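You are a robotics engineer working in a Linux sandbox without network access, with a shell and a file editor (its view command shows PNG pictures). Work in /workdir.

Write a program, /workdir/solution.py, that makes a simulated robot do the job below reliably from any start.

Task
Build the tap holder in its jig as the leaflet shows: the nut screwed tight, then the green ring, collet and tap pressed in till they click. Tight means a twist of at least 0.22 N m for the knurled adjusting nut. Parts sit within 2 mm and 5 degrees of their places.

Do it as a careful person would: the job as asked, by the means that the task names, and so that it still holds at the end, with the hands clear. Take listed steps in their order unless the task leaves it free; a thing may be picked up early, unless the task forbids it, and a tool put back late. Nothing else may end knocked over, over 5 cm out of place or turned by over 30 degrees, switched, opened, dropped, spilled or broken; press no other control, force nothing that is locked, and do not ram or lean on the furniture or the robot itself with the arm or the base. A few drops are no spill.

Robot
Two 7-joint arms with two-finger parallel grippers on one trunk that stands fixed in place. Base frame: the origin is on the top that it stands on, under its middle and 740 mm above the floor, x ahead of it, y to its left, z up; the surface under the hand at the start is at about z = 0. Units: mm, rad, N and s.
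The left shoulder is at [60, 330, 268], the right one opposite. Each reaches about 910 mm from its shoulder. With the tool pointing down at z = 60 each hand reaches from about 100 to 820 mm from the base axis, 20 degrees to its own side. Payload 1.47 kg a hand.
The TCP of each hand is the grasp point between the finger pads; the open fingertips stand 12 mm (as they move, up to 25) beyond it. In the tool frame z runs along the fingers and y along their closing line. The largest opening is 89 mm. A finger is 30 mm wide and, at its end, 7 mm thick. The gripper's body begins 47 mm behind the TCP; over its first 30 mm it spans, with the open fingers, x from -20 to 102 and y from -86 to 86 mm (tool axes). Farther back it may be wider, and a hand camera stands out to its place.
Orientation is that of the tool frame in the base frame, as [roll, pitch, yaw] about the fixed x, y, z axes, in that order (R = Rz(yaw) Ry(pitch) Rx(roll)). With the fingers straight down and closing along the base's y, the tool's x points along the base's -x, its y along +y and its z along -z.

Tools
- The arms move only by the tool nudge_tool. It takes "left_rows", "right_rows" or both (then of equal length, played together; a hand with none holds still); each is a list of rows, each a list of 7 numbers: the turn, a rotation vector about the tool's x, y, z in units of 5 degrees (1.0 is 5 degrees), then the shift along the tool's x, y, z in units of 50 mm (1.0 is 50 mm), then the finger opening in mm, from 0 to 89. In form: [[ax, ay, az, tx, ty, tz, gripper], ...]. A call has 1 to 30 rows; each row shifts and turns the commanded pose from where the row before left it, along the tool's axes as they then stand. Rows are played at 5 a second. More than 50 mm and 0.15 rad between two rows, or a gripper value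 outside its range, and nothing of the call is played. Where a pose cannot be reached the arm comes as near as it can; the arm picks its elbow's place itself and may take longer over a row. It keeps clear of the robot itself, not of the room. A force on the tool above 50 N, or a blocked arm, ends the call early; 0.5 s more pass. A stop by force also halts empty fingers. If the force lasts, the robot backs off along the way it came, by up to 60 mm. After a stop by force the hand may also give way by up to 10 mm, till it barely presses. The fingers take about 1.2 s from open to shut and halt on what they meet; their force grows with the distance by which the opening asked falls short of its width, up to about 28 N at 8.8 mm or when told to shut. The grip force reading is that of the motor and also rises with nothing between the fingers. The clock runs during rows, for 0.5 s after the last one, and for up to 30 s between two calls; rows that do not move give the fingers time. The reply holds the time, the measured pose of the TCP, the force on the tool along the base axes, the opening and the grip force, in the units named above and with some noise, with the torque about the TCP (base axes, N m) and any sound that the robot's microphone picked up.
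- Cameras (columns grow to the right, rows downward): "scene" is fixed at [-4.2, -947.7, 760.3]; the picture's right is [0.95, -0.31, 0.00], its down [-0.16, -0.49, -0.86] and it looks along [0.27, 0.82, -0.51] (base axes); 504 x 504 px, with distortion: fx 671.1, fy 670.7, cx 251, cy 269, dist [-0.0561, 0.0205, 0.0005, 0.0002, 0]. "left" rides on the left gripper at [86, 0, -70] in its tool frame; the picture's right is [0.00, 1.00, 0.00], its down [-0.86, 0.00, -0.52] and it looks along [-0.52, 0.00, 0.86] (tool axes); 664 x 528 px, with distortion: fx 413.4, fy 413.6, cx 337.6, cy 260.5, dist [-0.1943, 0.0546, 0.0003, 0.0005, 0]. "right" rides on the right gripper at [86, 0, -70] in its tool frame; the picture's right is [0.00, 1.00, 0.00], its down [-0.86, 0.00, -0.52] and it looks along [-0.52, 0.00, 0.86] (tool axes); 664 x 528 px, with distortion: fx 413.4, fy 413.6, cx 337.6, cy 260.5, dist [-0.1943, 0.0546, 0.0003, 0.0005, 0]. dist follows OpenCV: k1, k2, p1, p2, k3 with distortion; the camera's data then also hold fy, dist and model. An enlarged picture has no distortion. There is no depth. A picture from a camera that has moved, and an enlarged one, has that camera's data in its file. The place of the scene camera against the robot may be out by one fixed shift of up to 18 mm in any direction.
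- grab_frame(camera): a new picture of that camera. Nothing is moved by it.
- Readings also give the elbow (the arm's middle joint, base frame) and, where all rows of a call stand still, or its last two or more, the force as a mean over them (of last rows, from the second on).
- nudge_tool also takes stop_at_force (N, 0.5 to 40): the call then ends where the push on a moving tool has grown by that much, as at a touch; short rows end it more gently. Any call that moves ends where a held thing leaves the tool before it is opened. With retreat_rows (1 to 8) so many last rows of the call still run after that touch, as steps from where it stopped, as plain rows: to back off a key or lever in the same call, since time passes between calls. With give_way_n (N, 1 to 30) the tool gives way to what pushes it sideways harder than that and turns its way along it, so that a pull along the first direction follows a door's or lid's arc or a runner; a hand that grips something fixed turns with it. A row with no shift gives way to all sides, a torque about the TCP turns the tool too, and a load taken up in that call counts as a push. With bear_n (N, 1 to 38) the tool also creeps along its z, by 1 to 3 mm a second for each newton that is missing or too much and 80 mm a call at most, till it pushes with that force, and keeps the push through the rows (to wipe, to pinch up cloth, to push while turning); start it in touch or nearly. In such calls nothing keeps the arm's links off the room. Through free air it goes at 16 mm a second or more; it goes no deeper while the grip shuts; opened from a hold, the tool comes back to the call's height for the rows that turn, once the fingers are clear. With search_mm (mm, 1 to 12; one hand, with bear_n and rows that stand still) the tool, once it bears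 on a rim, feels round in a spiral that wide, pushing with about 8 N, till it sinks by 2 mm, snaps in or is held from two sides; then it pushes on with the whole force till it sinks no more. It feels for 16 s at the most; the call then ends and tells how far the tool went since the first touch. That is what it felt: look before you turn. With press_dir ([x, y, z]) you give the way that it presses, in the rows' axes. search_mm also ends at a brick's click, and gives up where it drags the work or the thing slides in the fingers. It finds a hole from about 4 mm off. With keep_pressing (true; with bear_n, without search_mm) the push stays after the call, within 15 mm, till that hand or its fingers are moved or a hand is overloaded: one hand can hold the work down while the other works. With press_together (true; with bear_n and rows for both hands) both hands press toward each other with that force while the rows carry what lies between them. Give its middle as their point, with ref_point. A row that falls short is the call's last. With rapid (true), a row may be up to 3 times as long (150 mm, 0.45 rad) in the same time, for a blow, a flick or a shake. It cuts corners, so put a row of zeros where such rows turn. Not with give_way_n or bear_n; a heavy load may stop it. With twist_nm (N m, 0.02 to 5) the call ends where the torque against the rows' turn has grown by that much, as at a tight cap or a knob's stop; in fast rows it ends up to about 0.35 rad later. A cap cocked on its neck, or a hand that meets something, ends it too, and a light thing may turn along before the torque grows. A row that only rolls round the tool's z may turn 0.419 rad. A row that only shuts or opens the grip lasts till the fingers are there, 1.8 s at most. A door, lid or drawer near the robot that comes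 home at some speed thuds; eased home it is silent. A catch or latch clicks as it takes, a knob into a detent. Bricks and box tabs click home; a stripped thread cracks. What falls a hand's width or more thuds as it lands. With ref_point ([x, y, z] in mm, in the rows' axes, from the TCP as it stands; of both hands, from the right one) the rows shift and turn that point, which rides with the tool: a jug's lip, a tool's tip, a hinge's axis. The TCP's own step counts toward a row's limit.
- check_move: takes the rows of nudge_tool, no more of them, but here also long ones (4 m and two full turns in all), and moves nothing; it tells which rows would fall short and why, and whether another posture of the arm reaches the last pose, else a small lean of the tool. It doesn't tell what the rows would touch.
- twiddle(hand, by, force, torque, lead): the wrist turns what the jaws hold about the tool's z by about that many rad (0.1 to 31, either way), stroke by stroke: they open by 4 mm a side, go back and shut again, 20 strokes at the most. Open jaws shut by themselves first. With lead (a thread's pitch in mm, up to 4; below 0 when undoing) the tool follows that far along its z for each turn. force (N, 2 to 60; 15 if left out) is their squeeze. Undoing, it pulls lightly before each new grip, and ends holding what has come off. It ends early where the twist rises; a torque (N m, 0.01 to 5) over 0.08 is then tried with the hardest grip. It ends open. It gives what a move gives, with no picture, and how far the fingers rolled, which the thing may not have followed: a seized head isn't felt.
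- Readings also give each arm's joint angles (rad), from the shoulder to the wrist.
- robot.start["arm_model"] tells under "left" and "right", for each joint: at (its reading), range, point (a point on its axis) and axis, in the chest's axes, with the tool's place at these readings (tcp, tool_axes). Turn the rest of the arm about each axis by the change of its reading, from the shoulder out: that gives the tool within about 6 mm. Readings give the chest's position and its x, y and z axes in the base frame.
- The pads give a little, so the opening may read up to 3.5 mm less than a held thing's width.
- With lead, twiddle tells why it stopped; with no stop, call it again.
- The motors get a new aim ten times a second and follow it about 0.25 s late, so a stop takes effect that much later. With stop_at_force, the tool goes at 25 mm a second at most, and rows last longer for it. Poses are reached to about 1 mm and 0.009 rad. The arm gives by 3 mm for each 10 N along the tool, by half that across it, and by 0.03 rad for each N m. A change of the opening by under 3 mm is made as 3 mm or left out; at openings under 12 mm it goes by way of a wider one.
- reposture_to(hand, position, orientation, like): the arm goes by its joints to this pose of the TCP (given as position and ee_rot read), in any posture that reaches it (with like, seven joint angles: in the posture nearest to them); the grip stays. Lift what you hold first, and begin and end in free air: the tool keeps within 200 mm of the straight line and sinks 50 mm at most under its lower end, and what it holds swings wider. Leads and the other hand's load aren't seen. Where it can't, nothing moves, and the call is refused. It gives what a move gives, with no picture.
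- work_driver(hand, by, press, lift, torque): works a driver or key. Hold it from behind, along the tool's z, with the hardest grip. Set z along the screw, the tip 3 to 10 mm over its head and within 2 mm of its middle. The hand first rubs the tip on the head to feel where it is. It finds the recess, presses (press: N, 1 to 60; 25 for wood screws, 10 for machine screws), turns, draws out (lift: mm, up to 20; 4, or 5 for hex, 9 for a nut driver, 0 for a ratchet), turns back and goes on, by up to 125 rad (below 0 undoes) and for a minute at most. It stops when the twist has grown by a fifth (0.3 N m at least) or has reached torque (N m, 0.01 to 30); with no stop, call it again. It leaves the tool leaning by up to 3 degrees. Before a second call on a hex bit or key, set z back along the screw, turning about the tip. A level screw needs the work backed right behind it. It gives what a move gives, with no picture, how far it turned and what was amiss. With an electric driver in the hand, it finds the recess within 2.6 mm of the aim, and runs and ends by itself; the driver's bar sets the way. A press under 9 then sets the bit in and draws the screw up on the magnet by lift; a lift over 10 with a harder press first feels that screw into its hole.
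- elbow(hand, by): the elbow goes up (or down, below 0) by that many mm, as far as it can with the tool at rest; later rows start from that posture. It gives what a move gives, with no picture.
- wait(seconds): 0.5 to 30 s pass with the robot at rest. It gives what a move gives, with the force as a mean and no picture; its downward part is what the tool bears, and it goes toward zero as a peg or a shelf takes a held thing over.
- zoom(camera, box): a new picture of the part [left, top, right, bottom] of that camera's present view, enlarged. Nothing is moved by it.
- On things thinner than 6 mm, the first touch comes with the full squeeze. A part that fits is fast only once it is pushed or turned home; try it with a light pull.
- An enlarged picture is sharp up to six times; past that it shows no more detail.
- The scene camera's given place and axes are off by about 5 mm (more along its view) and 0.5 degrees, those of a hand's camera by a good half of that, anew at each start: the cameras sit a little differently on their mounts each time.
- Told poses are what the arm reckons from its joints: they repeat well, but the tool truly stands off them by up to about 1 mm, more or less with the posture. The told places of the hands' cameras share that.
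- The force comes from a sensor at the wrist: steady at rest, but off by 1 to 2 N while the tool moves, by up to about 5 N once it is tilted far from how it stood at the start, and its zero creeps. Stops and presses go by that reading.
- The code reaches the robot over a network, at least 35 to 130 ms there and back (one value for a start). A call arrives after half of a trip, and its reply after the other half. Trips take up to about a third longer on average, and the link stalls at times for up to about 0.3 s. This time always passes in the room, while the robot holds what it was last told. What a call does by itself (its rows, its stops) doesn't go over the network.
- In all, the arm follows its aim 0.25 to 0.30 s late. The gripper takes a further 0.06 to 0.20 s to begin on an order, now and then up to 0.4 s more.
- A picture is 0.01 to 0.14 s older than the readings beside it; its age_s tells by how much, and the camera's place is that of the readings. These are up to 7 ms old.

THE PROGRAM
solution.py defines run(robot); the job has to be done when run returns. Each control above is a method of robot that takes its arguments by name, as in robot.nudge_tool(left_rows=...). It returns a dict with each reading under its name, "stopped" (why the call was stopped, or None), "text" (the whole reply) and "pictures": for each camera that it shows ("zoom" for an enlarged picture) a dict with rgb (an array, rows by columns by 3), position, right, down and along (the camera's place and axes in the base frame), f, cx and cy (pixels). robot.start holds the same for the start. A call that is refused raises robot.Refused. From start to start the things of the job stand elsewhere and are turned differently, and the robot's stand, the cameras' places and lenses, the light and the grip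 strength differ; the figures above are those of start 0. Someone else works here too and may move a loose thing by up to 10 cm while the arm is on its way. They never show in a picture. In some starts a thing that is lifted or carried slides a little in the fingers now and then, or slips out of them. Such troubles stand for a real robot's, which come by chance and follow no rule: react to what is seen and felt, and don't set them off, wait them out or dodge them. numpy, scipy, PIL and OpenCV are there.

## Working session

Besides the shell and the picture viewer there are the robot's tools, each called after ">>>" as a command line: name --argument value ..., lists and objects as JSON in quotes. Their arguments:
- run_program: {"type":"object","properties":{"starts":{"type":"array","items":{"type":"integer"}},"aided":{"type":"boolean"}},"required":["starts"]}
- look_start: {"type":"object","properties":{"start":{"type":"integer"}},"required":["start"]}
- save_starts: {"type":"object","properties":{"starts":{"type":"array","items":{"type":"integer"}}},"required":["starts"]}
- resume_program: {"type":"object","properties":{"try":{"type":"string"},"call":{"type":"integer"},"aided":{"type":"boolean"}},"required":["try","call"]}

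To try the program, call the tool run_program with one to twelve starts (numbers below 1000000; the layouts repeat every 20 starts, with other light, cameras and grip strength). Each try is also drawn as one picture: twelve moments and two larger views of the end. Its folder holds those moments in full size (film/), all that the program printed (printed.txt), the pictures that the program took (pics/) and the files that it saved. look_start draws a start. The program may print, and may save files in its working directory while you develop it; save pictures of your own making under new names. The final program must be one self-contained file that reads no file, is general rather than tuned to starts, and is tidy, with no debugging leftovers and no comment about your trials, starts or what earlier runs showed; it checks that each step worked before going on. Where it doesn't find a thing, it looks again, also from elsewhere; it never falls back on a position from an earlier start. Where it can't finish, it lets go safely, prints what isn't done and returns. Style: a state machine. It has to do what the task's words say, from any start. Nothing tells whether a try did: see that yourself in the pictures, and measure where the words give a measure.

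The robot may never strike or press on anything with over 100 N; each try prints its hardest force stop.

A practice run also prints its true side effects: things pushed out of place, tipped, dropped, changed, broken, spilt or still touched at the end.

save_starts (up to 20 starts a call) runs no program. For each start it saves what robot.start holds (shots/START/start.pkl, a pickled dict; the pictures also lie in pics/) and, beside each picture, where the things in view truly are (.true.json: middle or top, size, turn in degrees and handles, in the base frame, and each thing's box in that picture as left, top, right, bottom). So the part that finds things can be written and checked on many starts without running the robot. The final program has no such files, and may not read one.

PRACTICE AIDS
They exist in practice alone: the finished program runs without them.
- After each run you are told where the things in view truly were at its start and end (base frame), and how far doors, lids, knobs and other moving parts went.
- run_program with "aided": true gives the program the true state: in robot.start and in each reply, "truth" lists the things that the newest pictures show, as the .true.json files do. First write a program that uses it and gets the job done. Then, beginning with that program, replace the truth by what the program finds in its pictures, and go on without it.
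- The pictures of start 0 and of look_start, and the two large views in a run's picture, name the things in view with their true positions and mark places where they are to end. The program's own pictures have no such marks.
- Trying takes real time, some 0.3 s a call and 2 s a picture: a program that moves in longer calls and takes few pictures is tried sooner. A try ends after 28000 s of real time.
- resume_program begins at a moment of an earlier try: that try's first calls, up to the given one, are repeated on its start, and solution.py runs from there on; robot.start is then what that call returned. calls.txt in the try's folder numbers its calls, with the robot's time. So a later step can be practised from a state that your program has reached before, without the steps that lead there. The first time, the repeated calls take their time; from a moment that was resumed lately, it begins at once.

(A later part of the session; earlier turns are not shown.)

```bash
cd /workdir && cat src/40_arm* src/50_bench*
```

```text
# ---------------------------------------------------------------- arms

DOWN = np.diag([-1.0, 1.0, -1.0])
WIDE_OPEN = 89.0


def pointing_down(yaw, pitch=0.0):
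    """Tool axes with the fingers down; a positive pitch tips the hand toward its camera's side."""
    return turn(Z, yaw) @ DOWN @ turn(Y, -pitch)


def tip_depth(opening):
    """How far the fingertips stand beyond the TCP."""
    return np.interp(opening, [0, 12, 22, 35, 44, 55, 70, 89], [24.6, 25.4, 25.5, 24.9, 23.9, 22.3, 19, 12.4])


def fingers(opening, closed=None):
    """Blocks round the fingers in the tool frame, with all they sweep when they shut to `closed`."""
    closed = opening if closed is None else closed
    tip, inner, outer = tip_depth(closed), closed / 2, opening / 2
    root, knuckle = tip_depth(opening) - 40, 51 + 0.4 * opening
    blocks = [((-15.5, 15.5), (inner, outer + 7), (root, tip)),
              ((-9.5, 9.5), (outer, outer + 13), (root - 5, tip - 9)),
              ((-10, 10), (outer + 3, (outer + 13 + knuckle) / 2), (-70, root + 4)),
              ((-10, 10), (outer + 3, knuckle), (-90, root - 14))]
    return [Box(DARK, x, np.multiply(y, side), z) for x, y, z in blocks for side in (1, -1)]


PALM = [Box(PALE, (-24, 24), (-50, 50), (-90, -47)), Box(PALE, (-38, 38), (-50, 50), (-150, -90)),
        Box(PALE, (-45, 45), (-45, 45), (-290, -150)), Box(DARK, (-58, -30), (-18, 18), (-122, -82)),
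        Box(DARK, (70, 112), (-15, 15), (-104, -62)), Box(DARK, (30, 95), (-15, 15), (-130, -90))]


@cache
def bulk(opening, closed=None):
    """The low and high corners of the hand's blocks, with the fingertips cut short and room round the rest."""
    low, high = np.array([(block.low, block.high) for block in fingers(opening, closed) + PALM]).transpose(1, 0, 2)
    high[:2, 2] -= 2
    margin = np.repeat([0, 1, 2, 3, 6], [2, 2, 2, 2, len(PALM)])[:, None]
    return low - margin, high + margin


def angle_about(axis, u, v):
    return np.arctan2(np.cross(u, v) @ axis, (u * v).sum(-1) - (u @ axis) * (v @ axis))


def two_turns(a, b, u, v, sign):
    """Angles s and t with turn(a, s) turn(b, t) u = v, for axes square to each other."""
    along_a, along_b = v @ a, u @ b
    with np.errstate(invalid="ignore"):
        across = sign * np.sqrt((u * u).sum(-1) - along_a ** 2 - along_b ** 2)
    between = along_a[:, None] * a + along_b[:, None] * b + across[:, None] * np.cross(a, b)
    return angle_about(a, between, v), angle_about(b, u, between)


class Arm:
    """The kinematics of one arm."""

    def __init__(self, model, chest):
        self.at, self.range = np.array(model["at"]), np.array(model["range"])
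        self.point, self.axis = np.array(model["point"]) + chest, unit(model["axis"])
        axes = Rotation.from_matrix(np.array(model["tool_axes"]).T).as_matrix()
        self.home = frame(axes, np.array(model["tcp"]) + chest)

    def joint(self, i, angle):
        R = turn(self.axis[i], angle)
        return frame(R, self.point[i] - R @ self.point[i])

    def link(self, q, last):
        T = np.eye(4)
        for i in range(last + 1):
            T = T @ self.joint(i, q[..., i] - self.at[i])
        return T

    def tool(self, q):
        return self.link(q, 6) @ self.home

    def forearm(self, q):
        """Points from the elbow to the wrist."""
        return apply(self.link(q, 3), np.linspace(self.point[3], self.point[4], 8))

    def postures(self, T):
        """Joint angles that give the tool's pose with the wrist bent forward, over the last joint's range."""
        axis, shoulder, elbow, wrist = self.axis, self.point[1], self.point[3], self.point[4]
        rolls = np.arange(*self.range[6], 0.05) - self.at[6]
        t7, s4, s5, s1 = grid(rolls, (1, -1), (1, -1), (1, -1)).T
        G = T @ np.linalg.inv(self.home) @ self.joint(6, -t7)
        reach = np.linalg.norm(apply(G, wrist) - shoulder, axis=1)
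        upper, fore = np.linalg.norm(shoulder - elbow), np.linalg.norm(wrist - elbow)
        cos = (upper ** 2 + fore ** 2 - reach ** 2) / (2 * upper * fore)
        t4 = angle_about(axis[3], wrist - elbow, shoulder - elbow) + s4 * np.arccos(np.clip(cos, -1, 1))
        t5, t6 = two_turns(axis[4], axis[5], apply(np.linalg.inv(G), shoulder) - wrist,
                           apply(self.joint(3, -t4), shoulder) - wrist, s5)
        solved = (abs(cos) < 0.99) & np.isfinite(t5)
        if not solved.any():
            return np.zeros((0, 7))
        G, t4, t5, t6, t7, s1 = (a[solved] for a in (G, t4, t5, t6, t7, s1))
        R = (G @ self.joint(5, -t6) @ self.joint(4, -t5) @ self.joint(3, -t4))[:, :3, :3]
        t1, t2 = np.nan_to_num(two_turns(axis[0], axis[1], np.tile(axis[2], (len(R), 1)), R @ axis[2], s1))
        t3 = angle_about(axis[2], axis[1], turn(axis[1], -t2) @ turn(axis[0], -t1) @ R @ axis[1])
        middle = self.range.mean(1)
        q = wrap(np.stack([t1, t2, t3, t4, t5, t6, t7], 1) + self.at - middle) + middle
        return q[((q > self.range[:, 0] + 0.05) & (q < self.range[:, 1] - 0.05)).all(1) & (q[:, 5] > 0)]

    def posture(self, T, like=None):
        """The easiest joint angles for a pose, with the elbow up, and how strained they are."""
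        q = self.postures(T)
        if not len(q):
            return None, np.inf
        room = np.minimum(q - self.range[:, 0], self.range[:, 1] - q)
        strain = (q ** 2 @ (0.15, 0, 0.6, 0, 0.3, 0, 0.03) + (np.maximum(0.35 - room, 0) ** 2).sum(1) * 12
                  + np.maximum(480 - apply(self.link(q, 3), self.point[3])[:, 2], 0) / 120
                  + np.maximum(0.35 - q[:, 5], 0) * 3 + np.maximum(0.2 - room[:, 3], 0) * 25)
        best = (strain + (0 if like is None else 3 * ((q - like) ** 2).sum(1))).argmin()
        return q[best], strain[best]


class Trouble(Exception):
    """A move went wrong, or the held part has left the fingers."""


class Hand:
    """One arm with its gripper and camera."""

    def __init__(self, robot, name):
        self.robot, self.name, self.side = robot, name, 1 if name == "left" else -1
        self.arm = Arm(robot.start["arm_model"][name], np.array(robot.start["chest position"]))
        self.camera = Camera(robot.start["pictures"][name])
        self.sounds = ""
        self.read(robot.start)
        self.aim, self.opening, self.held_width = self.pose, WIDE_OPEN, None

    def read(self, reply):
        def own(key):
            return np.array(reply[f"{self.name}_{key}"], float)

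        self.pose = frame(Rotation.from_euler("xyz", own("ee_rot")).as_matrix(), own("position"))
        self.q, self.width, self.force = own("joint angles"), float(own("grip_width")), own("wrist_force")
        self.stopped = reply.get("stopped") or ""
        self.sounds += str(reply.get("heard") or "")

    def call(self, control, aim=None, **arguments):
        """Runs a control of the robot that is to end at `aim`."""
        self.read(getattr(self.robot, control)(**arguments))
        arrived = aim is not None and not self.stopped and self.is_at(aim, 2.5)
        self.aim = aim if arrived else self.pose
        if self.held_width is not None and self.width < self.held_width - 4:
            self.held_width = None
            raise Trouble("the part left the fingers")

    def is_at(self, T, within):
        return np.linalg.norm((T - self.pose)[:3, 3]) < within and angle_from(self.pose, T) < within / 80

    def rows(self, poses):
        return [[*(rotation_between(a, b) / deg(5)).tolist(), *((b - a)[:3, 3] @ a[:3, :3] / 50).tolist(), self.opening]
                for a, b in zip([self.aim, *poses], poses)]

    def way(self, goals, step, sweep):
        return [pose for a, b in zip([self.aim, *goals], goals) for pose in between(a, b, step, sweep)]

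    def play(self, poses, aim, **guard):
        self.call("nudge_tool", aim, **{f"{self.name}_rows": self.rows(poses)}, **guard)

    def move(self, *goals, step=40.0, sweep=0.14, must_reach=True, **guard):
        """Goes through the poses in straight lines; tells whether it got there without the guard stopping it."""
        poses = self.way(goals, step, sweep)
        for first in range(0, len(poses), 30):
            leg = poses[first:first + 30]
            self.play(leg, leg[-1], **guard)
            if self.stopped and not guard:
                raise Trouble(self.stopped)
            if self.stopped or not self.is_at(leg[-1], 12):
                if must_reach and not self.stopped:
                    raise Trouble("the arm fell short")
                return False
        return True

    def can_move(self, *goals):
        rows = self.rows(self.way(goals, 400.0, 1.0))
        return "fall short" not in self.robot.check_move(**{f"{self.name}_rows": rows})["text"]

    def shift(self, by, **how):
        return self.move(shifted(self.aim, by), **how)

    def advance(self, direction, distance, force=4.0, step=1.5):
        """Feels its way ahead till something stands firm; gives the distance that was left."""
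        end = self.pose[:3, 3] + direction * distance
        for _ in range(8):
            arrived = self.shift(direction * distance, step=step, stop_at_force=force)
            distance, before = (end - self.pose[:3, 3]) @ direction, distance
            if arrived or distance < 0.3 or distance > before - 0.6:
                break
        return distance

    def push_to_click(self, limit):
        """From a light touch, pushes down harder and harder till there is a click or the force is at the limit,
        then eases off. The arm yields sideways under load, so each step also steers it back."""
        start, rest, pushed = self.pose, self.force, np.zeros(3)
        while "snap" not in self.sounds and (self.force - rest)[2] < limit and pushed[2] > -40:
            by = ((start - self.pose)[:3, 3] + 0.2 * (self.force - rest)) * (1, 1, 0) - 2.5 * Z
            self.play([shifted(self.aim, np.clip(by, -2.5, 2.5))], None)
            if self.stopped:
                return
            pushed += np.clip(by, -2.5, 2.5)
        self.play(self.way([shifted(self.aim, -pushed)], 5.0, 1.0), None)

    def grip(self, opening):
        self.opening, self.held_width = float(min(opening, WIDE_OPEN)), None
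        self.move(self.aim)

    def reposture(self, T, q):
        try:
            self.call("reposture_to", T, hand=self.name, position=T[:3, 3].tolist(), like=q.tolist(),
                      orientation=Rotation.from_matrix(T[:3, :3]).as_euler("xyz").tolist())
        except self.robot.Refused:
            return False
        if self.stopped:
            raise Trouble(self.stopped)
        return True

    def look(self, target=None, radius=None):
        """A picture of all that lies within the radius of the target, or of the whole view."""
        box = self.camera.box(self.pose, target, radius)
        picture = self.robot.zoom(camera=self.name, box=box)["pictures"]["zoom"]
        return View(picture, self.camera, self.pose, self.width)


# ---------------------------------------------------------------- the bench

TABLE = np.array([400.0, 0, 0])
FAR_EDGE = 600.0    # of the work area; beyond it the bench holds things of its own

# How far a pose may be out, in three shifts and three turns.
ROUGH = np.array([3, 3, 3, 0.15, 0.15, 0.15])
CLOSE = np.array([2, 2, 0.7, 0.02, 0.02, 0.02])
SLIDING = np.array([10, 10, 0, 0, 0, 0.1])


def attitudes_of(kind, lean, grain):
    """The ways in which a part may rest at this lean, with its mark at the origin; and the mark's height."""
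    R = turn(Y, deg(lean))
    count = 1 + int(np.sin(deg(lean)) * np.pi * kind.shape.size / grain / (3.2 if kind.is_ring else 2))
    turned = turn(Z, np.arange(count) * 2 * np.pi / count) @ R
    return frame(turned, -turned @ Z * kind.mark), -((kind.shape.cloud(4.0) - Z * kind.mark) @ R[2]).min()


def best_of(things):
    return max(things, key=lambda thing: thing.quality, default=None)


class Bench:
    """What is known of the things on the table."""

    def __init__(self):
        self.furniture = {TRUNK: Thing(TRUNK, np.eye(4))}
        self.loose, self.built, self.false_leads, self.bumps = [], [], [], []

    def things(self, but=None):
        return [thing for thing in (*self.furniture.values(), *self.loose, *self.built) if thing is not but]

    def near(self, place, radius, but=None):
        return [thing for thing in self.things(but)
                if np.linalg.norm((thing.cloud(12.0) - place)[:, :2], axis=1).min() < radius]

    def cloud(self, step, but=None):
        return np.vstack([thing.cloud(step) for thing in self.things(but)])

    def sightings(self, kind):
        return [thing for thing in self.loose if thing.shape is kind.shape]

    def place_furniture(self, views, shape, look, yaws, reach, grain):
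        """Finds a piece of furniture: where it last stood, or else anywhere by the way it looks at first."""
        def fitted(model, pose):
            return best_of(align([view], model, pose, SLIDING, grain * 1.3)
                           for view in showing(views, apply(pose, model.middle)) or views)

        best = fitted(shape, self.furniture[shape].pose) if shape in self.furniture else None
        if not is_sure(best):
            places = TABLE + grid(span(*reach, grain), span(-480, 480, grain), [0])
            places = places[np.any([view.shows(places) & (view.tinted(MAT, places, 30) < 0.3) for view in views], 0)]
            scored = search(views, look, [flat(0, 0, 0, yaw) for yaw in yaws], places, grain)
            best = best_of(fitted(look, pose) for pose in best_few(look, scored, 6))
        if is_sure(best):
            self.furniture[shape] = Thing(shape, best.pose, best.outline, best.colour)

    def find_furniture(self, overhead, ahead):
        self.place_furniture(ahead, LEAFLET, LEAFLET, span(-2.7, -0.45, 0.05), (0, 380), 9)
        if JIG not in self.furniture:
            self.place_furniture(overhead, JIG, JIG, span(-np.pi / 2, np.pi / 2, 0.13)[1:], (-280, 200), 5)
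        for each in BOARDS:
            self.place_furniture(overhead, each.bare, each.full, span(-np.pi, np.pi, 0.1)[1:], (-280, 200), 7)
        return len(self.furniture) == 3 + len(BOARDS)

    def ground(self, around, reach, grain, but=None):
        """The places round a point on which a part may rest."""
        places = around * (1, 1, 0) + grid(span(-reach[0], reach[0], grain), span(-reach[1], reach[1], grain), [0])
        cloud, levels = self.cloud(8.0, but), [places]
        for height in (10, 20, 38):
            support = KDTree(cloud[abs(cloud[:, 2] - height) < 1.5] * (1, 1, 0))
            levels.append(places[support.query(places, distance_upper_bound=10)[0] < 10] + Z * height)
        return np.vstack(levels + [self.furniture[JIG].pose[:3, 3] + np.outer(span(15, 125, grain), Z)])

    def clashes(self, thing, others):
        """Whether the thing would take up the room of the table or of one of the others."""
        core = apply(thing.pose, thing.shape.core())
        inside = core[:, 2] < -1
        for other in others:
            if np.linalg.norm(other.centre - thing.centre) < 0.7 * (other.shape.size + thing.shape.size):
                inside |= other.shape.contains(apply(np.linalg.inv(other.pose), core))
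        return inside.mean() > 0.25

    def candidates(self, kind, views, ground, grain, others):
        """The poses on the ground that go best with the views, each after its score."""
        scored = []
        for lean in kind.leans:
            attitudes, height = attitudes_of(kind, lean, grain)
            places = ground + Z * height
            places = places[np.any([view.tinted(kind.colour, places, 0.35 * kind.width) > 0.15 for view in views], 0)]
            unlikely = 0.15 * ramp(lean, 30, 60) if kind.is_ring else 0
            scored += [(score - unlikely, pose) for score, pose in search(views, kind.shape, attitudes, places, grain)]
        scored.sort(key=lambda s: -s[0])
        return list(islice((s for s in scored if not self.clashes(Thing(kind.shape, s[1]), others)), 150))

    def is_new(self, kind, place):
        return all(np.linalg.norm((place - thing.centre)[:2]) > 30 for thing in self.sightings(kind))

    def at_station(self, kind, views):
        """A part of this kind that stands at its place on a board."""
        poses = [self.furniture[each.bare].pose @ flat(*place) for each in BOARDS if each.bare in self.furniture
                 for owner, place in each.stations if owner is kind]
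        best = best_of(align(showing(views, pose[:3, 3]), kind.shape, pose, CLOSE, 3.0)
                       for pose in poses if self.is_new(kind, pose[:3, 3]) and self.doubt(pose[:3, 3]) < 0.2)
        return best if best and best.outline > 0.3 and best.colour > 0.4 else None

    def doubt(self, place):
        """What speaks against a part being at the place: looks there that were in vain, and a far reach."""
        in_vain = sum(np.linalg.norm((place - other)[:2]) < 30 for other in self.false_leads)
        return 0.15 * in_vain + 0.12 * ramp(place[0], FAR_EDGE - 80, FAR_EDGE - 20)

    def spot(self, kind, views):
        """The likeliest sign of a part of this kind among what the known things don't account for."""
        others = self.things()
        fresh = [view.apart_from(others, kind.colour) for view in views]
        ground = self.ground(TABLE, (330, 550), 2.5)
        scored = self.candidates(kind, fresh, ground[ground[:, 0] < FAR_EDGE], 2.5, others)
        things = [(score, Thing(kind.shape, pose)) for score, pose in scored if score > 0.35]
        things = [(score - self.doubt(t.centre), t) for score, t in things if self.is_new(kind, t.centre)]
        fits = [align(showing(views, apply(pose, kind.shape.middle)), kind.shape, pose, ROUGH, 3.5)
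                for pose in best_few(kind.shape, [(score, t.pose) for score, t in things], 12)]
        best = best_of(fit for fit in fits if is_sure(fit) and fit.outline - self.doubt(fit.centre) > 0.55)
        score, lead = max(things, key=lambda s: s[0], default=(0, None))
        return best or (lead if score > (0.35 if kind.colour == SHINY else 0.5) else None)

    def take_stock(self, views, wanted):
        """Notes where those of the wanted parts seem to be whose places aren't known."""
        for find in (self.at_station, self.spot):
            for kind in PLAINEST_FIRST:
                for _ in range(wanted.count(kind) - len(self.sightings(kind))):
                    lead = find(kind, views)
                    self.loose += [lead] if lead else []

    def make_out(self, lead, views, reach):
        """Puts the exact pose of a part in place of the lead, from close views; gives None if it isn't there."""
        kind = KIND_OF[lead.shape]
        others = [thing for thing in self.near(lead.centre, reach + 60, lead)
                  if thing not in self.loose or is_sure(thing)]
        ground = self.ground(lead.centre, [reach + kind.shape.size / 4] * 2, 2.0, lead)
        scored = self.candidates(kind, [view.with_streaks() for view in views], ground, 2.0, others)
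        fits = [align(views, kind.shape, pose, ROUGH, 3.0) for pose in (lead.pose, *best_few(kind.shape, scored, 10))]
        best = max((fit for fit in fits if not self.clashes(fit, others)), default=None,
                   key=lambda fit: fit.quality - 0.004 * np.linalg.norm(fit.centre - lead.centre))
        best = best and align(views, kind.shape, best.pose, ROUGH, 1.5, screens=others)
        if not is_sure(best):
            return None
        self.loose[self.loose.index(lead)] = best
        return best
```

```bash
cd /workdir && cat src/55_planner*
```

```text
# ---------------------------------------------------------------- planning

YAWS = deg(np.arange(0, 360, 30))
LEANS = 12, 18, 25, 33, 39, 45, 55, 65, 77, 90, 103, 115, 130, 145      # between fingers and part, in degrees
STEEPEST = deg(62)      # of the fingers from upright


def aimed(target, distance, yaw, pitch):
    """The tool's pose at which its camera looks at the target from that far."""
    R = pointing_down(yaw, pitch)
    return frame(R, target - R @ apply(LENS, Z * distance))


def least(tool, blocks, direction=Z):
    """How far in the direction the hindmost corner lies of blocks that ride on the tool."""
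    along = direction @ tool[:3, :3]
    return direction @ tool[:3, 3] + np.minimum(blocks[0] * along, blocks[1] * along).sum(-1).min()


def lean_of(hold):
    """The angle between the fingers and the axis of the part in them."""
    return angle_between(hold[:3, 2], -Z)


def can_insert(kind, grip, hold):
    return grip is kind.grips[0] and lean_of(hold) < deg(60 if kind is TAP else 32 if kind.is_ring else 21)


def can_stand(kind, grip, hold):
    """Whether the part stands by itself, and the hand keeps clear of the table when it stands it there."""
    clearance = least(np.linalg.inv(hold), bulk(grip.width + 14, grip.width))
    return kind is not TAP and lean_of(hold) < STEEPEST and clearance > 3


@cache
def holds(kind, grip):
    """The ways to hold a part by a grip: their costs, and the part's poses in the tool frame."""
    line, found = np.outer(np.linspace(grip.low, grip.high, 15), Z) - grip.middle, []
    for lean in deg([sign * a for a in LEANS for sign in (1, -1)] + [0]):
        R = turn(Y, lean) @ DOWN
        for aside, depth in grid((0, 5, -5, 10, -10), np.arange(-12, 21, 1.0 if kind.is_ring else 2.0)):
            contact = line @ R.T + (aside, 0, -depth)
            inset = np.min([15 - abs(contact[:, 0]), -contact[:, 2], contact[:, 2] + 38], 0)
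            cover = min(ramp(inset, 0, 3 if kind.is_ring else 6).mean() * max((grip.high - grip.low) / 22, 1), 1)
            if cover < 0.15:
                continue
            hold = frame(R, (aside, 0, tip_depth(grip.width) - depth) - R @ grip.middle)
            if can_insert(kind, grip, hold):
                cost = abs(lean) * 4 + 0.3 * max(-least(np.linalg.inv(hold), bulk(grip.width)) - 1, 0)
            else:
                cost = (7 if can_stand(kind, grip, hold) else 14) + 3 * kind.grips.index(grip)
            found.append((cost + 8 * (1 - cover) + 0.04 * abs(aside) + 0.01 * depth, hold))
    return [np.array(column) for column in zip(*found)]


@dataclass
class Grasp:
    cost: float
    tool: np.ndarray
    grip: Grip
    hold: np.ndarray
    opening: float


class Planner:
    """Finds poses and ways for one hand, and the part that it may hold, clear of the things on the bench."""

    def __init__(self, hand, bench, load=None):
        self.hand, self.bench, self.blocks = hand, bench, bulk(hand.opening)
        if load is not None:
            low, high = bulk(round(hand.width))
            self.blocks = np.vstack([low, load.min(0)]), np.vstack([high, load.max(0)])

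    @staticmethod
    def room(tool, blocks, cloud, table=True):
        """How far the blocks, which ride on the tool, stay from the cloud, the table and the back of the bench."""
        low, high = blocks
        points = (cloud - tool[:3, 3]) @ tool[:3, :3]
        points = points[((points > low.min(0) - 25) & (points < high.max(0) + 25)).all(1)]
        gaps = np.maximum(low[:, None] - points, points - high[:, None]).max(2)
        return min(gaps.min(initial=25), least(tool, blocks) if table else 25, FAR_EDGE + 120 + least(tool, blocks, -X))

    def forearm_is_clear(self, q):
        leaflet = self.bench.furniture.get(LEAFLET)
        points = self.hand.arm.forearm(q)
        return leaflet is None or np.linalg.norm(leaflet.cloud(30.0)[:, None] - points, axis=-1).min() > 70

    def strain(self, tool):
        """How awkward the pose is for the arm."""
        q, strain = self.hand.arm.posture(tool)
        if q is None or not self.forearm_is_clear(q):
            return np.inf
        bumps = sum(np.linalg.norm((tool[:3, 3] - bump)[:2]) < 80 for bump in self.bench.bumps)
        return strain + 0.15 * abs(q - self.hand.q).max() + 20 * bumps

    def cramp(self, tool, blocks):
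        """The cost of coming so near to the robot's fixed parts that the arm might refuse."""
        return 0.04 * max(14 - self.room(tool, blocks, TRUNK.cloud(9.0), table=False), 0) ** 2

    def travel(self, goal):
        """Takes the hand up, over by its joints, and down to a pose; tells whether there was a way."""
        hand, arm, cloud = self.hand, self.hand.arm, self.bench.cloud(12.0)

        def is_clear(first, last):
            return all(self.room(arm.tool(q), self.blocks, cloud) > 12 and self.forearm_is_clear(q)
                       for q in np.linspace(first, last, 24)[1:-1])

        at_goal = arm.posture(goal)[0]
        for height in (200, 270, 340, 420) if LEAFLET in self.bench.furniture else (420,):
            start, end = raised(hand.aim, height), raised(goal, height)
            first, last = arm.posture(start, hand.q)[0], arm.posture(end, at_goal)[0]
            reachable = all(len(arm.postures(T)) for T in (end, *between(end, goal, 50, 1)))
            if reachable and is_clear(hand.q if first is None else first, last):
                if not hand.is_at(start, 3):
                    hand.move(start, must_reach=False)
                if is_clear(hand.q, last) and hand.reposture(end, last):
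                    if hand.is_at(goal, 1.5) or hand.can_move(goal) and hand.move(goal, must_reach=False):
                        return True
                    break
        return False

    def glide(self, goal):
        """Takes the hand to a pose in straight lines, as low as is safe; tells whether there was such a way."""
        hand, cloud = self.hand, self.bench.cloud(8.0)
        for height in hand.aim[2, 3] + np.array([0, 40, 80, 130, 190]):
            way = raised(hand.aim, height), raised(goal, height), goal
            if all(self.room(T, self.blocks, cloud) > 14 for T in between(*way[:2], 20, 0.2)):
                return hand.can_move(*way) and hand.move(*way, step=30.0, must_reach=False)
        return False

    def travel_to_any(self, options):
        """Takes the empty hand to one of the poses, each given after a cost, that it reaches with ease."""
        cloud, blocks = self.bench.cloud(12.0), bulk(WIDE_OPEN, 0.0)
        rated = [(cost + self.strain(T), T) for cost, T in options if self.room(T, blocks, cloud) > 14]
        return any(self.travel(T) for cost, T in sorted(rated, key=lambda r: r[0])[:5] if cost < np.inf)

    def go_to_see(self, thing, distance, earlier, best_pitch=0):
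        """Takes the camera to a slanting view of the thing, from another side than the earlier views."""
        options, probes = [], some(20, thing.cloud(8.0))[0]
        screens = self.bench.near(thing.centre, 150, thing)
        for yaw, pitch in grid(YAWS, best_pitch + deg([0, -12, 12])):
            T = aimed(thing.centre, distance, yaw, pitch)
            eye = apply(T, LENS[:3, 3])
            apart = min([angle_between(eye - thing.centre, view.eye - thing.centre) for view in earlier] + [1])
            hidden = sum(screen.hides(probes, eye).mean() for screen in screens)
            options.append((8 * max(0.62 - apart, 0) + 4 * hidden + 2 * abs(pitch - best_pitch), T))
        return self.travel_to_any(options)

    def carry(self, options):
        """Takes the held part to one of the poses of the tool, each given after a cost."""
        hand, cloud = self.hand, self.bench.cloud(8.0)
        rated = [(cost + self.strain(T) + self.cramp(T, self.blocks) + 0.3 * angle_from(hand.aim, T), T)
                 for cost, T in options if self.room(T, self.blocks, cloud) > 6]
        return any(angle_between(hand.aim[:3, 2], T[:3, 2]) < deg(35) and self.glide(T) or self.travel(T)
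                   for cost, T in sorted(rated, key=lambda r: r[0])[:8] if cost < np.inf)

    def grasp(self, part, failed):
        """The best way to take hold of a part as it lies, by choice unlike the tool's poses that have failed."""
        kind, axis, best = KIND_OF[part.shape], part.axis, None
        axis = -axis if kind.is_ring and axis[2] < 0 else axis
        axis = Z if axis[2] > np.cos(deg(7)) else axis
        R = turn(Z, heading(axis)) @ turn(Y, angle_between(axis, Z))
        pose = frame(R, part.centre - axis * part.shape.middle[2])
        fine, coarse = self.bench.cloud(4.0, part), self.bench.cloud(12.0, part)
        cloud = np.vstack([fine[np.linalg.norm(fine - part.centre, axis=1) < 55 + part.shape.size / 2],
                           coarse[np.linalg.norm(coarse - part.centre, axis=1) < 350]])
        for grip in kind.grips:
            best = self.better_grasp(best, kind, grip, pose, cloud, failed)
        return best

    def better_grasp(self, best, kind, grip, pose, cloud, failed):
        """The best grasp by this grip of a part in the pose, if that beats the best one so far."""
        own, strains = kind.shape.cloud(4.0), {}
        cloud = np.vstack([cloud, apply(pose, own[np.hypot(*own.T[:2]) > grip.width / 2 + 1])])
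        costs, poses = holds(kind, grip)
        tools = pose @ frame(turn(Z, deg(np.arange(0, 360, 10))), np.zeros((36, 3)))[:, None] @ np.linalg.inv(poses)
        tilts, rolls = np.arccos(np.clip(-tools[..., 2, 2], -1, 1)), abs(tools[..., 2, 1])
        costs = np.where(tilts < STEEPEST, costs + tilts ** 2 + 4 * rolls, np.inf)
        for tool in failed:
            costs += 5 * (np.einsum("...ij,ij->...", tools[..., :3, :3], tool[:3, :3]) > 1 + 2 * np.cos(deg(20)))
        for i, j in zip(*np.unravel_index(np.argsort(costs, None), costs.shape)):
            tool, to_beat = tools[i, j], best.cost - 0.05 if best else np.inf
            if costs[i, j] >= to_beat:
                break
            if least(tool, bulk(grip.width + 7, grip.width)) < 2.5:
                continue
            attitude = i, round(poses[j][0, 2], 3), poses[j][2, 2] > 0
            if attitude not in strains:
                strains[attitude] = 0.6 * self.strain(tool)
            for spare, extra in (5, 6), (7, 1.5), (16, 0):
                cost, (low, high) = costs[i, j] + strains[attitude] + extra, bulk(grip.width + spare, grip.width)
                if cost < to_beat:
                    room = self.room(tool, (low, high), cloud)
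                    if room < 1.2:
                        break
                    cost += 8 * max(2.3 - room, 0) + 0.4 * max(7 - self.room(tool, (low, high - 5 * Z), cloud), 0)
                    cost += self.cramp(tool, (low, high))
                    if cost < to_beat:
                        best, to_beat = Grasp(cost, tool, grip, poses[j], grip.width + spare), cost
        return best

    def resting_places(self, kind, grip, hold):
        """Poses of the tool, each after a cost, that put the held part on a free spot from which it is
        nearer to going in: standing if the hand can do that, else lying where it can be taken from its top."""
        hand, standing = self.hand, can_stand(kind, grip, hold)
        lean = 0 if standing else max(lean_of(hold) - STEEPEST, 0) if kind.is_ring else deg(76 if kind is BODY else 90)
        up = hold[:3, :3].T @ -Z
        R = turn(Y, lean) @ turn(Z, np.pi - heading(up)) if lean else np.eye(3)
        height = -((kind.shape.cloud(4.0) - kind.shape.middle) @ R[2]).min()
        spots = grid(span(230, 480, 25), hand.side * span(-40, 460, 25), [0])
        free = KDTree(self.bench.cloud(8.0) * (1, 1, 0)).query(spots)[0] - kind.shape.size / 2
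        costs = np.linalg.norm(spots - (400, hand.side * 240, 0), axis=1) / 200 - np.minimum(free, 90) / 30
        options = []
        for _ in range(4):
            spot, cost = spots[costs.argmin()], costs.min()
            costs[np.linalg.norm(spots - spot, axis=1) < 70] = np.inf
            for yaw in YAWS:
                pose = frame(turn(Z, yaw) @ R, spot + Z * height) @ frame(p=-kind.shape.middle)
                tool = pose @ np.linalg.inv(hold)
                if lean and not kind.is_ring:
                    regrasp = frame(turn(Z, yaw) @ pointing_down(0, -deg(50)), spot + Z * 40)
                    if self.room(regrasp, bulk(kind.width + 16), self.bench.cloud(12.0)) > 5:
                        options.append((cost + self.strain(regrasp), tool))
                elif self.room(tool, bulk(grip.width + 14), self.bench.cloud(12.0), table=False) > 8:
                    options.append((cost, tool))
        return options
```

```bash
cd /workdir && sed -n 1,260p src/60_job*
```

```text
# ---------------------------------------------------------------- the job

class State(Enum):
    SURVEY = auto()
    CALIBRATE = auto()
    TAKE_STOCK = auto()
    FIND = auto()
    GRASP = auto()
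    SET_DOWN = auto()
    INSERT = auto()
    KEY = auto()
    SCREW = auto()
    PRESS = auto()
    CHECK = auto()
    RECOVER = auto()
    FINISH = auto()
    END = auto()


@dataclass(frozen=True)
class Step:
    kind: Kind
    top: float      # the height of the part's top once it is home
    then: State     # what follows once it has gone in

    @property
    def seat(self):
        return self.top - self.kind.shape.height


LEAFLET_STEPS = [
    Step(BODY, 111.0, State.KEY), Step(FRICTION_DISC, 57.0, State.CHECK), Step(DRIVE_RING, 66.2, State.CHECK),
    Step(FRICTION_DISC, 70.2, State.CHECK), Step(PRESSURE_PLATE, 75.2, State.CHECK),
    Step(WAVE_SPRING, 80.2, State.CHECK), Step(WAVE_SPRING, 85.2, State.CHECK), Step(SLIP_WASHER, 88.2, State.CHECK),
    Step(NUT, 100.2, State.SCREW), Step(GREEN_RING, 111.0, State.PRESS), Step(COLLET, 123.0, State.PRESS),
    Step(TAP, 182.3, State.PRESS)]

TRIES_PER_STEP = 16
HOVER = 55.0            # above the mouth, where the camera sees both it and the held part
ASIDES = 1.2 * np.array([(0, 0), (0, 0), (-1, 0), (1, 0), (0, 1), (0, -1), (-2, 0), (2, 0), (-3.5, 0), (3.5, 0)])
BLOCK_TO_SLOT = deg(54.0)   # from where the body's dogs meet the outside of the jig's blocks
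THREAD_PITCH = 1.5
PRESS_LIMIT = 38.0
TIGHT = 0.33            # N m


class Job:
    """The state machine: the method of each state does its work and gives the next state."""

    def __init__(self, robot):
        self.robot, self.bench = robot, Bench()
        self.hands = [Hand(robot, "left"), Hand(robot, "right")]
        self.hand, self.parked, self.calibrated = self.hands[0], [], []
        self.steps, self.tries, self.surveys = list(LEAFLET_STEPS), 0, 0
        self.overhead, self.ahead, self.vain_views = [], [], []
        self.part = self.grip = self.hold = self.axis = None
        self.swap_hands, self.failed_grasps = False, []

    def run(self):
        state = State.SURVEY
        while state is not State.END:
            if state in (State.SURVEY, State.FIND, State.RECOVER):
                self.tries += 1
                state = state if self.tries <= TRIES_PER_STEP else State.FINISH
            try:
                state = getattr(self, state.name.lower())()
            except (Trouble, self.robot.Refused) as trouble:
                print(f"{state.name.lower()}: {trouble}")
                state = State.END if state is State.FINISH else State.RECOVER

    @property
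    def step(self):
        return self.steps[0]

    @property
    def kind(self):
        return self.steps[0].kind

    @property
    def planner(self):
        held = self.hand.held_width is not None
        return Planner(self.hand, self.bench, apply(self.hold, self.kind.shape.cloud(8.0)) if held else None)

    @property
    def can_go_in(self):
        return can_insert(self.kind, self.grip, self.hold)

    def is_at_holder(self, place):
        return bool(self.bench.built) and np.linalg.norm(place[:2] - self.bench.built[0].pose[:2, 3]) < 15

    # ---- looking

    def park(self, hand):
        if hand not in self.parked:
            aside = [(0, frame(pointing_down(yaw), (150, hand.side * 680, 400))) for yaw in np.pi + deg([0, 45, -45])]
            if not Planner(hand, self.bench).travel_to_any(aside):
                raise Trouble("no way to park the arm")
            self.parked.append(hand)

    def use(self, hand):
        """Takes one hand for the work, with its fingers open and the other one out of its way."""
        for other in self.hands:
            if other is not hand:
                self.park(other)
        self.hand, self.parked = hand, [other for other in self.parked if other is not hand]
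        if hand.opening < WIDE_OPEN:
            hand.grip(WIDE_OPEN)

    def survey(self):
        """Pictures of the whole table, from other places each time."""
        yaw, x, ys = [(0, 340, (330, 100)), (np.pi, 460, (380, 130)), (0, 400, (420, 30))][self.surveys % 3]
        self.surveys += 1
        self.overhead, self.ahead = [], []
        for hand in sorted(self.hands, key=lambda h: h is not self.hand):
            self.use(hand)
            for y in ys:
                target = np.array([x, hand.side * y, 0.0])
                options = [(4 * abs(a), aimed(target, 532, yaw + a, deg(-37))) for a in deg([0, 20, -20, 45, -45])]
                if self.planner.travel_to_any(options):
                    self.overhead.append(hand.look(target, 255))
            target = np.array([600, hand.side * ys[1], 130.0])
            if self.planner.travel_to_any([(abs(a), aimed(target, 520, a, deg(8))) for a in deg([0, 20, -20])]):
                self.ahead.append(hand.look())
        complete = self.overhead and self.ahead and self.bench.find_furniture(self.overhead, self.ahead)
        if JIG not in self.bench.furniture or not complete and self.surveys < 3:
            return State.SURVEY
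        return State.CALIBRATE if len(self.calibrated) < len(self.hands) else State.TAKE_STOCK

    def calibrate(self):
        """Finds how each camera sits on its mount, from views of the empty jig."""
        for hand in sorted(self.hands, key=lambda h: h is not self.hand):
            if hand in self.calibrated:
                continue
            self.use(hand)
            jig, views = self.bench.furniture[JIG], []
            for distance, pitch in (380, 12), (190, 0), (190, -20), (260, 20), (190, 0):
                if self.planner.go_to_see(jig, distance, views, deg(pitch)):
                    views.append(hand.look(jig.centre, 85))
            views += [view for view in showing(self.overhead, jig.centre) if view.camera is hand.camera]
            jig = fit_mount(views, jig)
            if jig is None:
                del self.bench.furniture[JIG]
                return State.SURVEY
            self.bench.furniture[JIG] = jig
            self.calibrated.append(hand)
        self.bench.find_furniture(self.overhead, self.ahead)
        return State.TAKE_STOCK

    def take_stock(self):
        self.bench.loose = [thing for thing in self.bench.loose if thing.outline]
        self.bench.take_stock(self.overhead, [step.kind for step in self.steps])
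        return State.FIND if self.bench.sightings(self.kind) else State.SURVEY

    def find(self):
        """Makes out the next part's pose from close by, and looks around if it isn't where it seemed to be."""
        bench, kind = self.bench, self.kind
        if not bench.sightings(kind):
            return State.SURVEY
        lead = min(bench.sightings(kind), key=lambda thing: np.linalg.norm(thing.centre - self.hand.pose[:3, 3]))
        self.use(self.hands[int(lead.centre[1] < 0) ^ self.swap_hands])
        views = []
        for _ in range(2):
            if self.planner.go_to_see(lead, 240, views + self.vain_views):
                views.append(self.hand.look(lead.centre, 42 + kind.shape.size / 2))
        if not views:
            self.swap_hands = not self.swap_hands
            return State.FIND
        self.part = bench.make_out(lead, views, 30)
        if self.part:
            for other in [thing for thing in bench.near(self.part.centre, 45, self.part) if thing in bench.loose]:
                bench.make_out(other, views, 10)
            return State.GRASP
        print(f"the {kind.name} isn't where it seemed to be")
        bench.loose.remove(lead)
        bench.false_leads.append(lead.centre)
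        self.vain_views += views
        if len(bench.false_leads) % 2 == 0:
            return State.SURVEY
        views = []
        for _ in range(2):
            if self.planner.go_to_see(lead, 380, views):
                views.append(self.hand.look(lead.centre, 180))
        bench.take_stock(views, [step.kind for step in self.steps if step.kind is kind])
        return State.FIND

    # ---- handling

    def approach(self):
        """Takes the hand to where a grasp of the part begins; gives the grasp and how far it is from there."""
        for _ in range(4):
            grasp = self.planner.grasp(self.part, self.failed_grasps)
            if grasp is None:
                break
            self.failed_grasps.append(grasp.tool)
            if self.hand.opening != grasp.opening:
                self.hand.grip(grasp.opening)
            run_up = 40 + tip_depth(grasp.grip.width) - apply(grasp.hold, self.kind.shape.cloud(4.0))[:, 2].min()
            if self.planner.travel(shifted(grasp.tool, -grasp.tool[:3, 2] * run_up)) and self.hand.can_move(grasp.tool):
                return grasp, run_up
        return None, None

    def grasp(self):
        hand, kind, part = self.hand, self.kind, self.part
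        grasp, run_up = self.approach()
        if grasp is None:
            self.swap_hands = not self.swap_hands
            return State.FIND
        ahead, self.grip = grasp.tool[:3, 2], grasp.grip
        seen = align([hand.look(part.centre, 20 + kind.shape.size / 2)], kind.shape, part.pose, CLOSE, 3.0,
                     screens=self.bench.near(part.centre, 80, part))
        if seen.outline < 0.28 or seen.colour < 0.15 or np.linalg.norm(seen.centre - part.centre) > 3.5:
            print(f"the {kind.name} seems to have moved")
            return State.FIND
        goal = shifted(grasp.tool, seen.centre - part.centre)
        hand.move(shifted(goal, -ahead * (run_up - 32)), step=15.0)
        short = hand.advance(ahead, run_up - 37, 6.0, 4.0)
        if short < 2:
            short = hand.advance(ahead, (goal - hand.pose)[:3, 3] @ ahead)
        if 2 > short > 0.3 and hand.stopped:
            hand.shift(-0.5 * ahead)
        if short < 3:
            hand.grip(0)
        if short >= 3 or abs(hand.width - self.grip.width) > 3.5:
            print(f"the fingers missed the {kind.name}")
            hand.grip(grasp.opening)
            hand.shift(-ahead * run_up, step=15.0)
            return State.FIND
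        self.hold = shifted(grasp.hold, (goal - hand.pose)[:3, 3] @ goal[:3, :3] * (1, 0, 1))
        hand.held_width = hand.width
        self.bench.loose.remove(part)
        self.bench.false_leads, self.vain_views, self.failed_grasps, self.swap_hands = [], [], [], False
        if self.is_at_holder(part.centre) and not hand.shift(Z * 12, step=1.5, stop_at_force=3.0):
            print(f"the {kind.name} is fast on the holder")
            self.let_go()
            return State.SCREW if kind is NUT else State.CHECK
        hand.move(shifted(hand.aim, Z * 12), shifted(hand.aim, Z * 24), shifted(hand.aim, Z * 55), step=16.0)
        return State.INSERT if self.can_go_in else State.SET_DOWN

    def measure_hold(self, view):
        """Finds how the part now lies in the fingers. One picture tells little about its distance, so it is
        taken to have slid along the fingers or turned between them, unless a shift across them plainly shows."""
        shape, tool, pivot = self.kind.shape, view.tool, self.grip.middle
        pose, axes = tool @ self.hold, tool[:3, :3]
        middle = apply(pose, pivot)
        attitudes = [shifted(about(middle, turn(axes[:, 1], a)) @ pose, -middle) for a in deg(span(-48, 48, 4))]

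        def fits(across, spread):
            places = middle + grid(span(-across, across, 1), [0], span(-15, 15 + shape.height / 5, 1)) @ axes.T
            starts = pose, *best_few(shape, search([view], shape, attitudes, places, 1.5), 4)
            return [align([view], shape, start, spread, 2.5, axes, pivot) for start in starts]

        unmoved, *slid = fits(0, [0.2, 0.7, 2.5, 0.005, 0.03, 0.005])
        best = max(unmoved, *slid, *fits(15, [2.5, 0.7, 2.5, 0.005, 0.1, 0.005]),
                   key=lambda fit: fit.outline + 0.14 * (fit is unmoved) + 0.1 * (fit in slid))
        if best.outline > 0.35:
            self.hold = np.linalg.inv(tool) @ best.pose

    def let_go(self):
```

```bash
cd /workdir && sed -n 261,520p src/60_job*
```

```text
        """Opens the fingers and draws them clear."""
        hand, self.hold = self.hand, None
        hand.grip(self.grip.width + 14)
        back = shifted(hand.aim, -hand.aim[:3, 2] * 36)
        hand.move(back, shifted(back, Z * 10), step=12.0, must_reach=False)

    def set_down(self):
        """Puts the held part on the table so that it can be taken in a better way."""
        hand, shape = self.hand, self.kind.shape
        self.measure_hold(hand.look(apply(hand.pose @ self.hold, shape.middle), 20 + shape.size / 2))
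        places = self.planner.resting_places(self.kind, self.grip, self.hold)
        if not self.planner.carry([(cost, shifted(T, Z * 25)) for cost, T in places]):
            raise Trouble("no place to put the part down")
        self.measure_hold(hand.look(apply(hand.pose @ self.hold, shape.middle), 20 + shape.size / 2))
        part = Thing(shape, hand.pose @ self.hold)
        if part.axis[2] > np.cos(deg(30)):
            hand.move(about(part.centre, swing(part.axis, Z)) @ hand.aim)
        gap = Thing(shape, hand.pose @ self.hold).cloud(4.0)[:, 2].min()
        if hand.advance(-Z, gap - 5, 5.0, 4.0) < 1:
            hand.advance(-Z, 9, 3.0, 1.0)
        self.bench.loose.append(Thing(shape, hand.pose @ self.hold))
        self.let_go()
        return State.FIND

    # ---- building

    def mouth(self):
        """What the next part goes on or into, and the height of its rim."""
        if not self.bench.built:
            return self.bench.furniture[JIG], 38.0
        if self.kind is TAP:
            return self.bench.built[-1], self.bench.built[-1].pose[2, 3] + COLLET.shape.height
        return Thing(SHAFT_END, self.bench.built[0].pose), LEAFLET_STEPS[0].top

    def holding(self, height, yaw=0.0):
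        """The tool's pose that holds the part upright on the holder's axis, with its lower end at that height."""
        R = turn(Z, yaw) @ swing(self.hand.aim[:3, :3] @ self.hold[:3, 2], Z) @ self.hand.aim[:3, :3]
        return frame(R, self.axis + Z * height - R @ self.hold[:3, 3])

    def held_height(self):
        return (self.hand.pose @ self.hold)[2, 3]

    def line_up(self):
        """Measures the held part and the mouth under it in one picture."""
        hand, (mouth, rim) = self.hand, self.mouth()
        part = Thing(self.kind.shape, hand.pose @ self.hold)
        eye = apply(hand.pose, LENS[:3, 3])
        top, bottom = apply(part.pose, Z * part.shape.height) - eye, self.axis + Z * rim - eye
        view = hand.look(eye + 150 * unit(unit(top) + unit(bottom)), 75 * angle_between(top, bottom) + 30)
        self.measure_hold(view)
        screens = [Thing(part.shape, hand.pose @ self.hold), *(t for t in self.bench.built[1:] if t is not mouth)]
        seen = best_of(align([view], mouth.shape, shifted(mouth.pose, hand.pose[:3, 0] * off),
                             [1.5, 1.5, 0.1, 0.002, 0.002, 0.002], 2.5, screens=screens) for off in (0, 2, -2, 4, -4))
        if seen.outline > 0.3:
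            self.axis = seen.pose[:3, 3] * (1, 1, 0)

    def enter(self, rim, aside):
        """Lowers the part past the rim with a twist, so that it slides in and doesn't jam; tells whether it did."""
        hand = self.hand
        twist = 0.0 if self.kind is TAP and lean_of(self.hold) > deg(18) else 0.07 if hand.q[6] > 0 else -0.07
        start = shifted(self.holding(rim + 3, -4 * twist), hand.aim[:3, :2] @ aside)
        centre = (start @ self.hold)[:3, 3]
        hand.move(start, step=15.0)
        hand.move(*(shifted(about(centre, turn(Z, twist * depth)) @ start, -Z * depth) for depth in range(1, 12)),
                  stop_at_force=7.0)
        return self.held_height() < rim - 4

    def lower(self):
        """Guides the part down as far as it goes; tells whether it may be let go there."""
        hand, seat = self.hand, self.step.seat
        if self.held_height() > seat + 18:
            hand.advance(-Z, self.held_height() - seat - 12, step=3.0)
        hand.advance(-Z, self.held_height() - seat + (6 if self.kind is TAP else 2))
        return self.kind is not TAP or abs(self.held_height() - seat) < 4.5

    def insert(self):
        hand, (mouth, rim) = self.hand, self.mouth()
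        self.axis = mouth.pose[:3, 3] * (1, 1, 0)
        around = self.bench.cloud(12.0)
        around = around[np.linalg.norm((around - self.axis)[:, :2], axis=1) > 35]
        roomy = [Planner.room(self.holding(self.step.seat, yaw), bulk(self.kind.width + 14), around) > 8 for yaw in YAWS]
        options = [self.holding(rim + HOVER, yaw) for yaw in YAWS[roomy & np.roll(roomy, 1) & np.roll(roomy, -1)]]
        roll = 0.6 if self.step.then in (State.KEY, State.SCREW) else 0
        postures = [hand.arm.posture(T)[0] for T in options]
        if not self.planner.carry([(roll * abs(q[6]), T) for q, T in zip(postures, options) if q is not None]):
            return State.SET_DOWN
        for aside in ASIDES if self.kind is TAP else ASIDES[:6]:
            for _ in range(3):
                self.line_up()
                if not self.can_go_in:
                    return State.SET_DOWN
                if hand.is_at(self.holding(rim + HOVER), 5):
                    break
                hand.move(self.holding(rim + HOVER), step=15.0)
            hand.sounds = ""
            if self.enter(rim, aside) and self.lower():
                if self.kind is not BODY:
                    self.let_go()
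                return self.step.then
            print(f"the {self.kind.name} didn't go in")
            hand.shift(Z * (rim + HOVER - self.held_height()), step=12.0)
        return State.SET_DOWN

    def spin(self, angle, **guard):
        """Turns the tool clockwise round the holder's axis; tells whether it got all the way."""
        start = self.hand.aim
        goals = [about(self.axis, turn(Z, -a)) @ start for a in np.linspace(0, angle, 2 + int(abs(angle) / 0.115))[1:]]
        return self.hand.move(*goals, sweep=0.03 if guard else 0.12, **guard)

    def key(self):
        """Turns the body till the dogs under its flange sit in the jig's slots."""
        hand, seat = self.hand, self.step.seat
        way = -1 if hand.q[6] > 0 else 1

        def is_down():
            return self.held_height() < seat + 2.2

        def lower_after(angle):
            hand.shift(Z * (seat + 12 - self.held_height()), step=6.0)
            self.spin(angle)
            hand.advance(-Z, 14, 8.0)

        for angle in deg([60, 60, -90]):
            if not is_down():
                lower_after(angle * way)
                if is_down():
                    way = -way
        for _ in range(3):
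            if not is_down():
                break
            hand.shift(Z * 1.0)
            if self.spin(deg(88) * way, twist_nm=0.12):
                break
            blocked = hand.pose
            if not self.spin(-deg(14) * way, twist_nm=0.12):
                hand.advance(-Z, 3)
                self.let_go()
                return State.CHECK
            backed = abs(rotation_between(blocked, hand.aim)[2])
            for angle in BLOCK_TO_SLOT + backed, deg(-2.5), deg(5), deg(-7.5), deg(10):
                lower_after(angle * way)
                if is_down():
                    break
        print("the body's dogs didn't find the slots")
        hand.shift(Z * (38 + HOVER - self.held_height()), step=12.0)
        return State.SET_DOWN if self.tries % 2 else State.INSERT

    def over_axis(self, height, opening):
        """The upright tool on the holder's axis, with its fingertips at that height."""
        aim = self.hand.aim
        return frame(swing(aim[:3, 2], -Z) @ aim[:3, :3], self.axis + Z * (height + tip_depth(opening)))

    def touch(self):
        """Feels for the top of the part from above; gives how much higher than home it is."""
        hand, top = self.hand, self.step.top
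        opening = 26.0 if self.kind is GREEN_RING else 30.0 if self.kind.is_ring else 0.0
        above = max(top, LEAFLET_STEPS[0].top) + 14
        if hand.opening != opening:
            hand.move(raised(hand.aim, above + 26), self.over_axis(above, opening), step=20.0)
            hand.grip(opening)
        else:
            clear = hand.pose[2, 3] - tip_depth(opening) + 4
            hand.move(shifted(hand.aim, Z * 4), self.over_axis(clear, opening), step=3.0)
        tips = hand.pose[2, 3] - tip_depth(opening)
        if tips < top + 6 or hand.advance(-Z, tips - top - 5, step=3.5) < 1:
            hand.advance(-Z, hand.pose[2, 3] - tip_depth(opening) - top + 5, step=1.0)
        return hand.pose[2, 3] - tip_depth(opening) - top

    def draw_back(self):
        self.hand.move(raised(self.hand.aim, max(self.step.top, LEAFLET_STEPS[0].top) + 45), step=15.0)

    def not_home(self):
        """Leaves the part to be looked for at the holder."""
        self.draw_back()
        self.bench.loose.append(Thing(self.kind.shape, flat(*self.axis[:2], self.step.seat + 5)))
        return State.FIND

    def screw(self):
        hand = self.hand
        hand.move(self.over_axis(self.step.seat + 8, self.kind.width), step=15.0)
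        for _ in range(5):
            hand.call("twiddle", hand=hand.name, by=14, lead=THREAD_PITCH, torque=TIGHT)
            hand.opening = max(hand.width, self.kind.width + 8)
            if "torque asked for" in hand.stopped:
                return State.CHECK
        return self.not_home()

    def press(self):
        hand = self.hand
        for _ in range(3):
            if not -2.5 < self.touch() < 12:
                break
            hand.push_to_click(PRESS_LIMIT)
            if "snap" in hand.sounds:
                return State.CHECK
        return self.not_home()

    def check(self):
        """Makes sure by its height that the part is home."""
        hand, step = self.hand, self.step
        off = self.touch()
        if off > 1.5 and step.then is State.CHECK:
            hand.advance(-Z, off + 3, 12.0)
            off = self.touch()
        if abs(off) > (2.2 if step.then is not State.PRESS else 5):
            print(f"the {step.kind.name} stands {off:.1f} mm from home")
            return self.not_home()
        self.draw_back()
        self.bench.built.append(Thing(step.kind.shape, shifted(self.bench.furniture[JIG].pose, Z * step.seat)))
        print(f"the {step.kind.name} is home ({off:+.1f} mm)")
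        self.steps, self.tries = self.steps[1:], 0
        return State.FIND if self.steps else State.FINISH

    def recover(self):
        """Gets the hand clear after a slip or a bump."""
        hand = self.hand
        if "force" in hand.stopped:
            self.bench.bumps.append(hand.pose[:3, 3])
        if hand.held_width is not None or self.hold is None:
            hand.shift(Z * float(np.clip(230 - hand.pose[2, 3], 0, 60)), step=10.0, must_reach=False)
        if hand.held_width is not None:
            return State.INSERT if self.kind is TAP and self.can_go_in else State.SET_DOWN
        if self.hold is None:
            return State.SURVEY if len(self.calibrated) < len(self.hands) else State.FIND
        x, y, z = middle = apply(hand.pose @ self.hold, self.kind.shape.middle)
        self.let_go()
        if self.is_at_holder(middle) and self.step.then is State.CHECK:
            return State.CHECK
        height = min(z, self.step.seat) if self.is_at_holder(middle) else 10
        self.bench.loose.append(Thing(self.kind.shape, flat(x, y, height)))
        return State.FIND

    def finish(self):
        """Lets go of what is still held, moves the hands away and tells what is left to do."""
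        left = ", ".join(step.kind.name for step in self.steps)
        print(f"not fitted: {left}" if left else "the tap holder is built")
        if self.hand.held_width is not None:
            self.hand.advance(-Z, self.held_height() + 10, step=3.0)
            self.let_go()
        for hand in self.hands:
            self.park(hand)
        return State.END


def run(robot):
    Job(robot).run()
```

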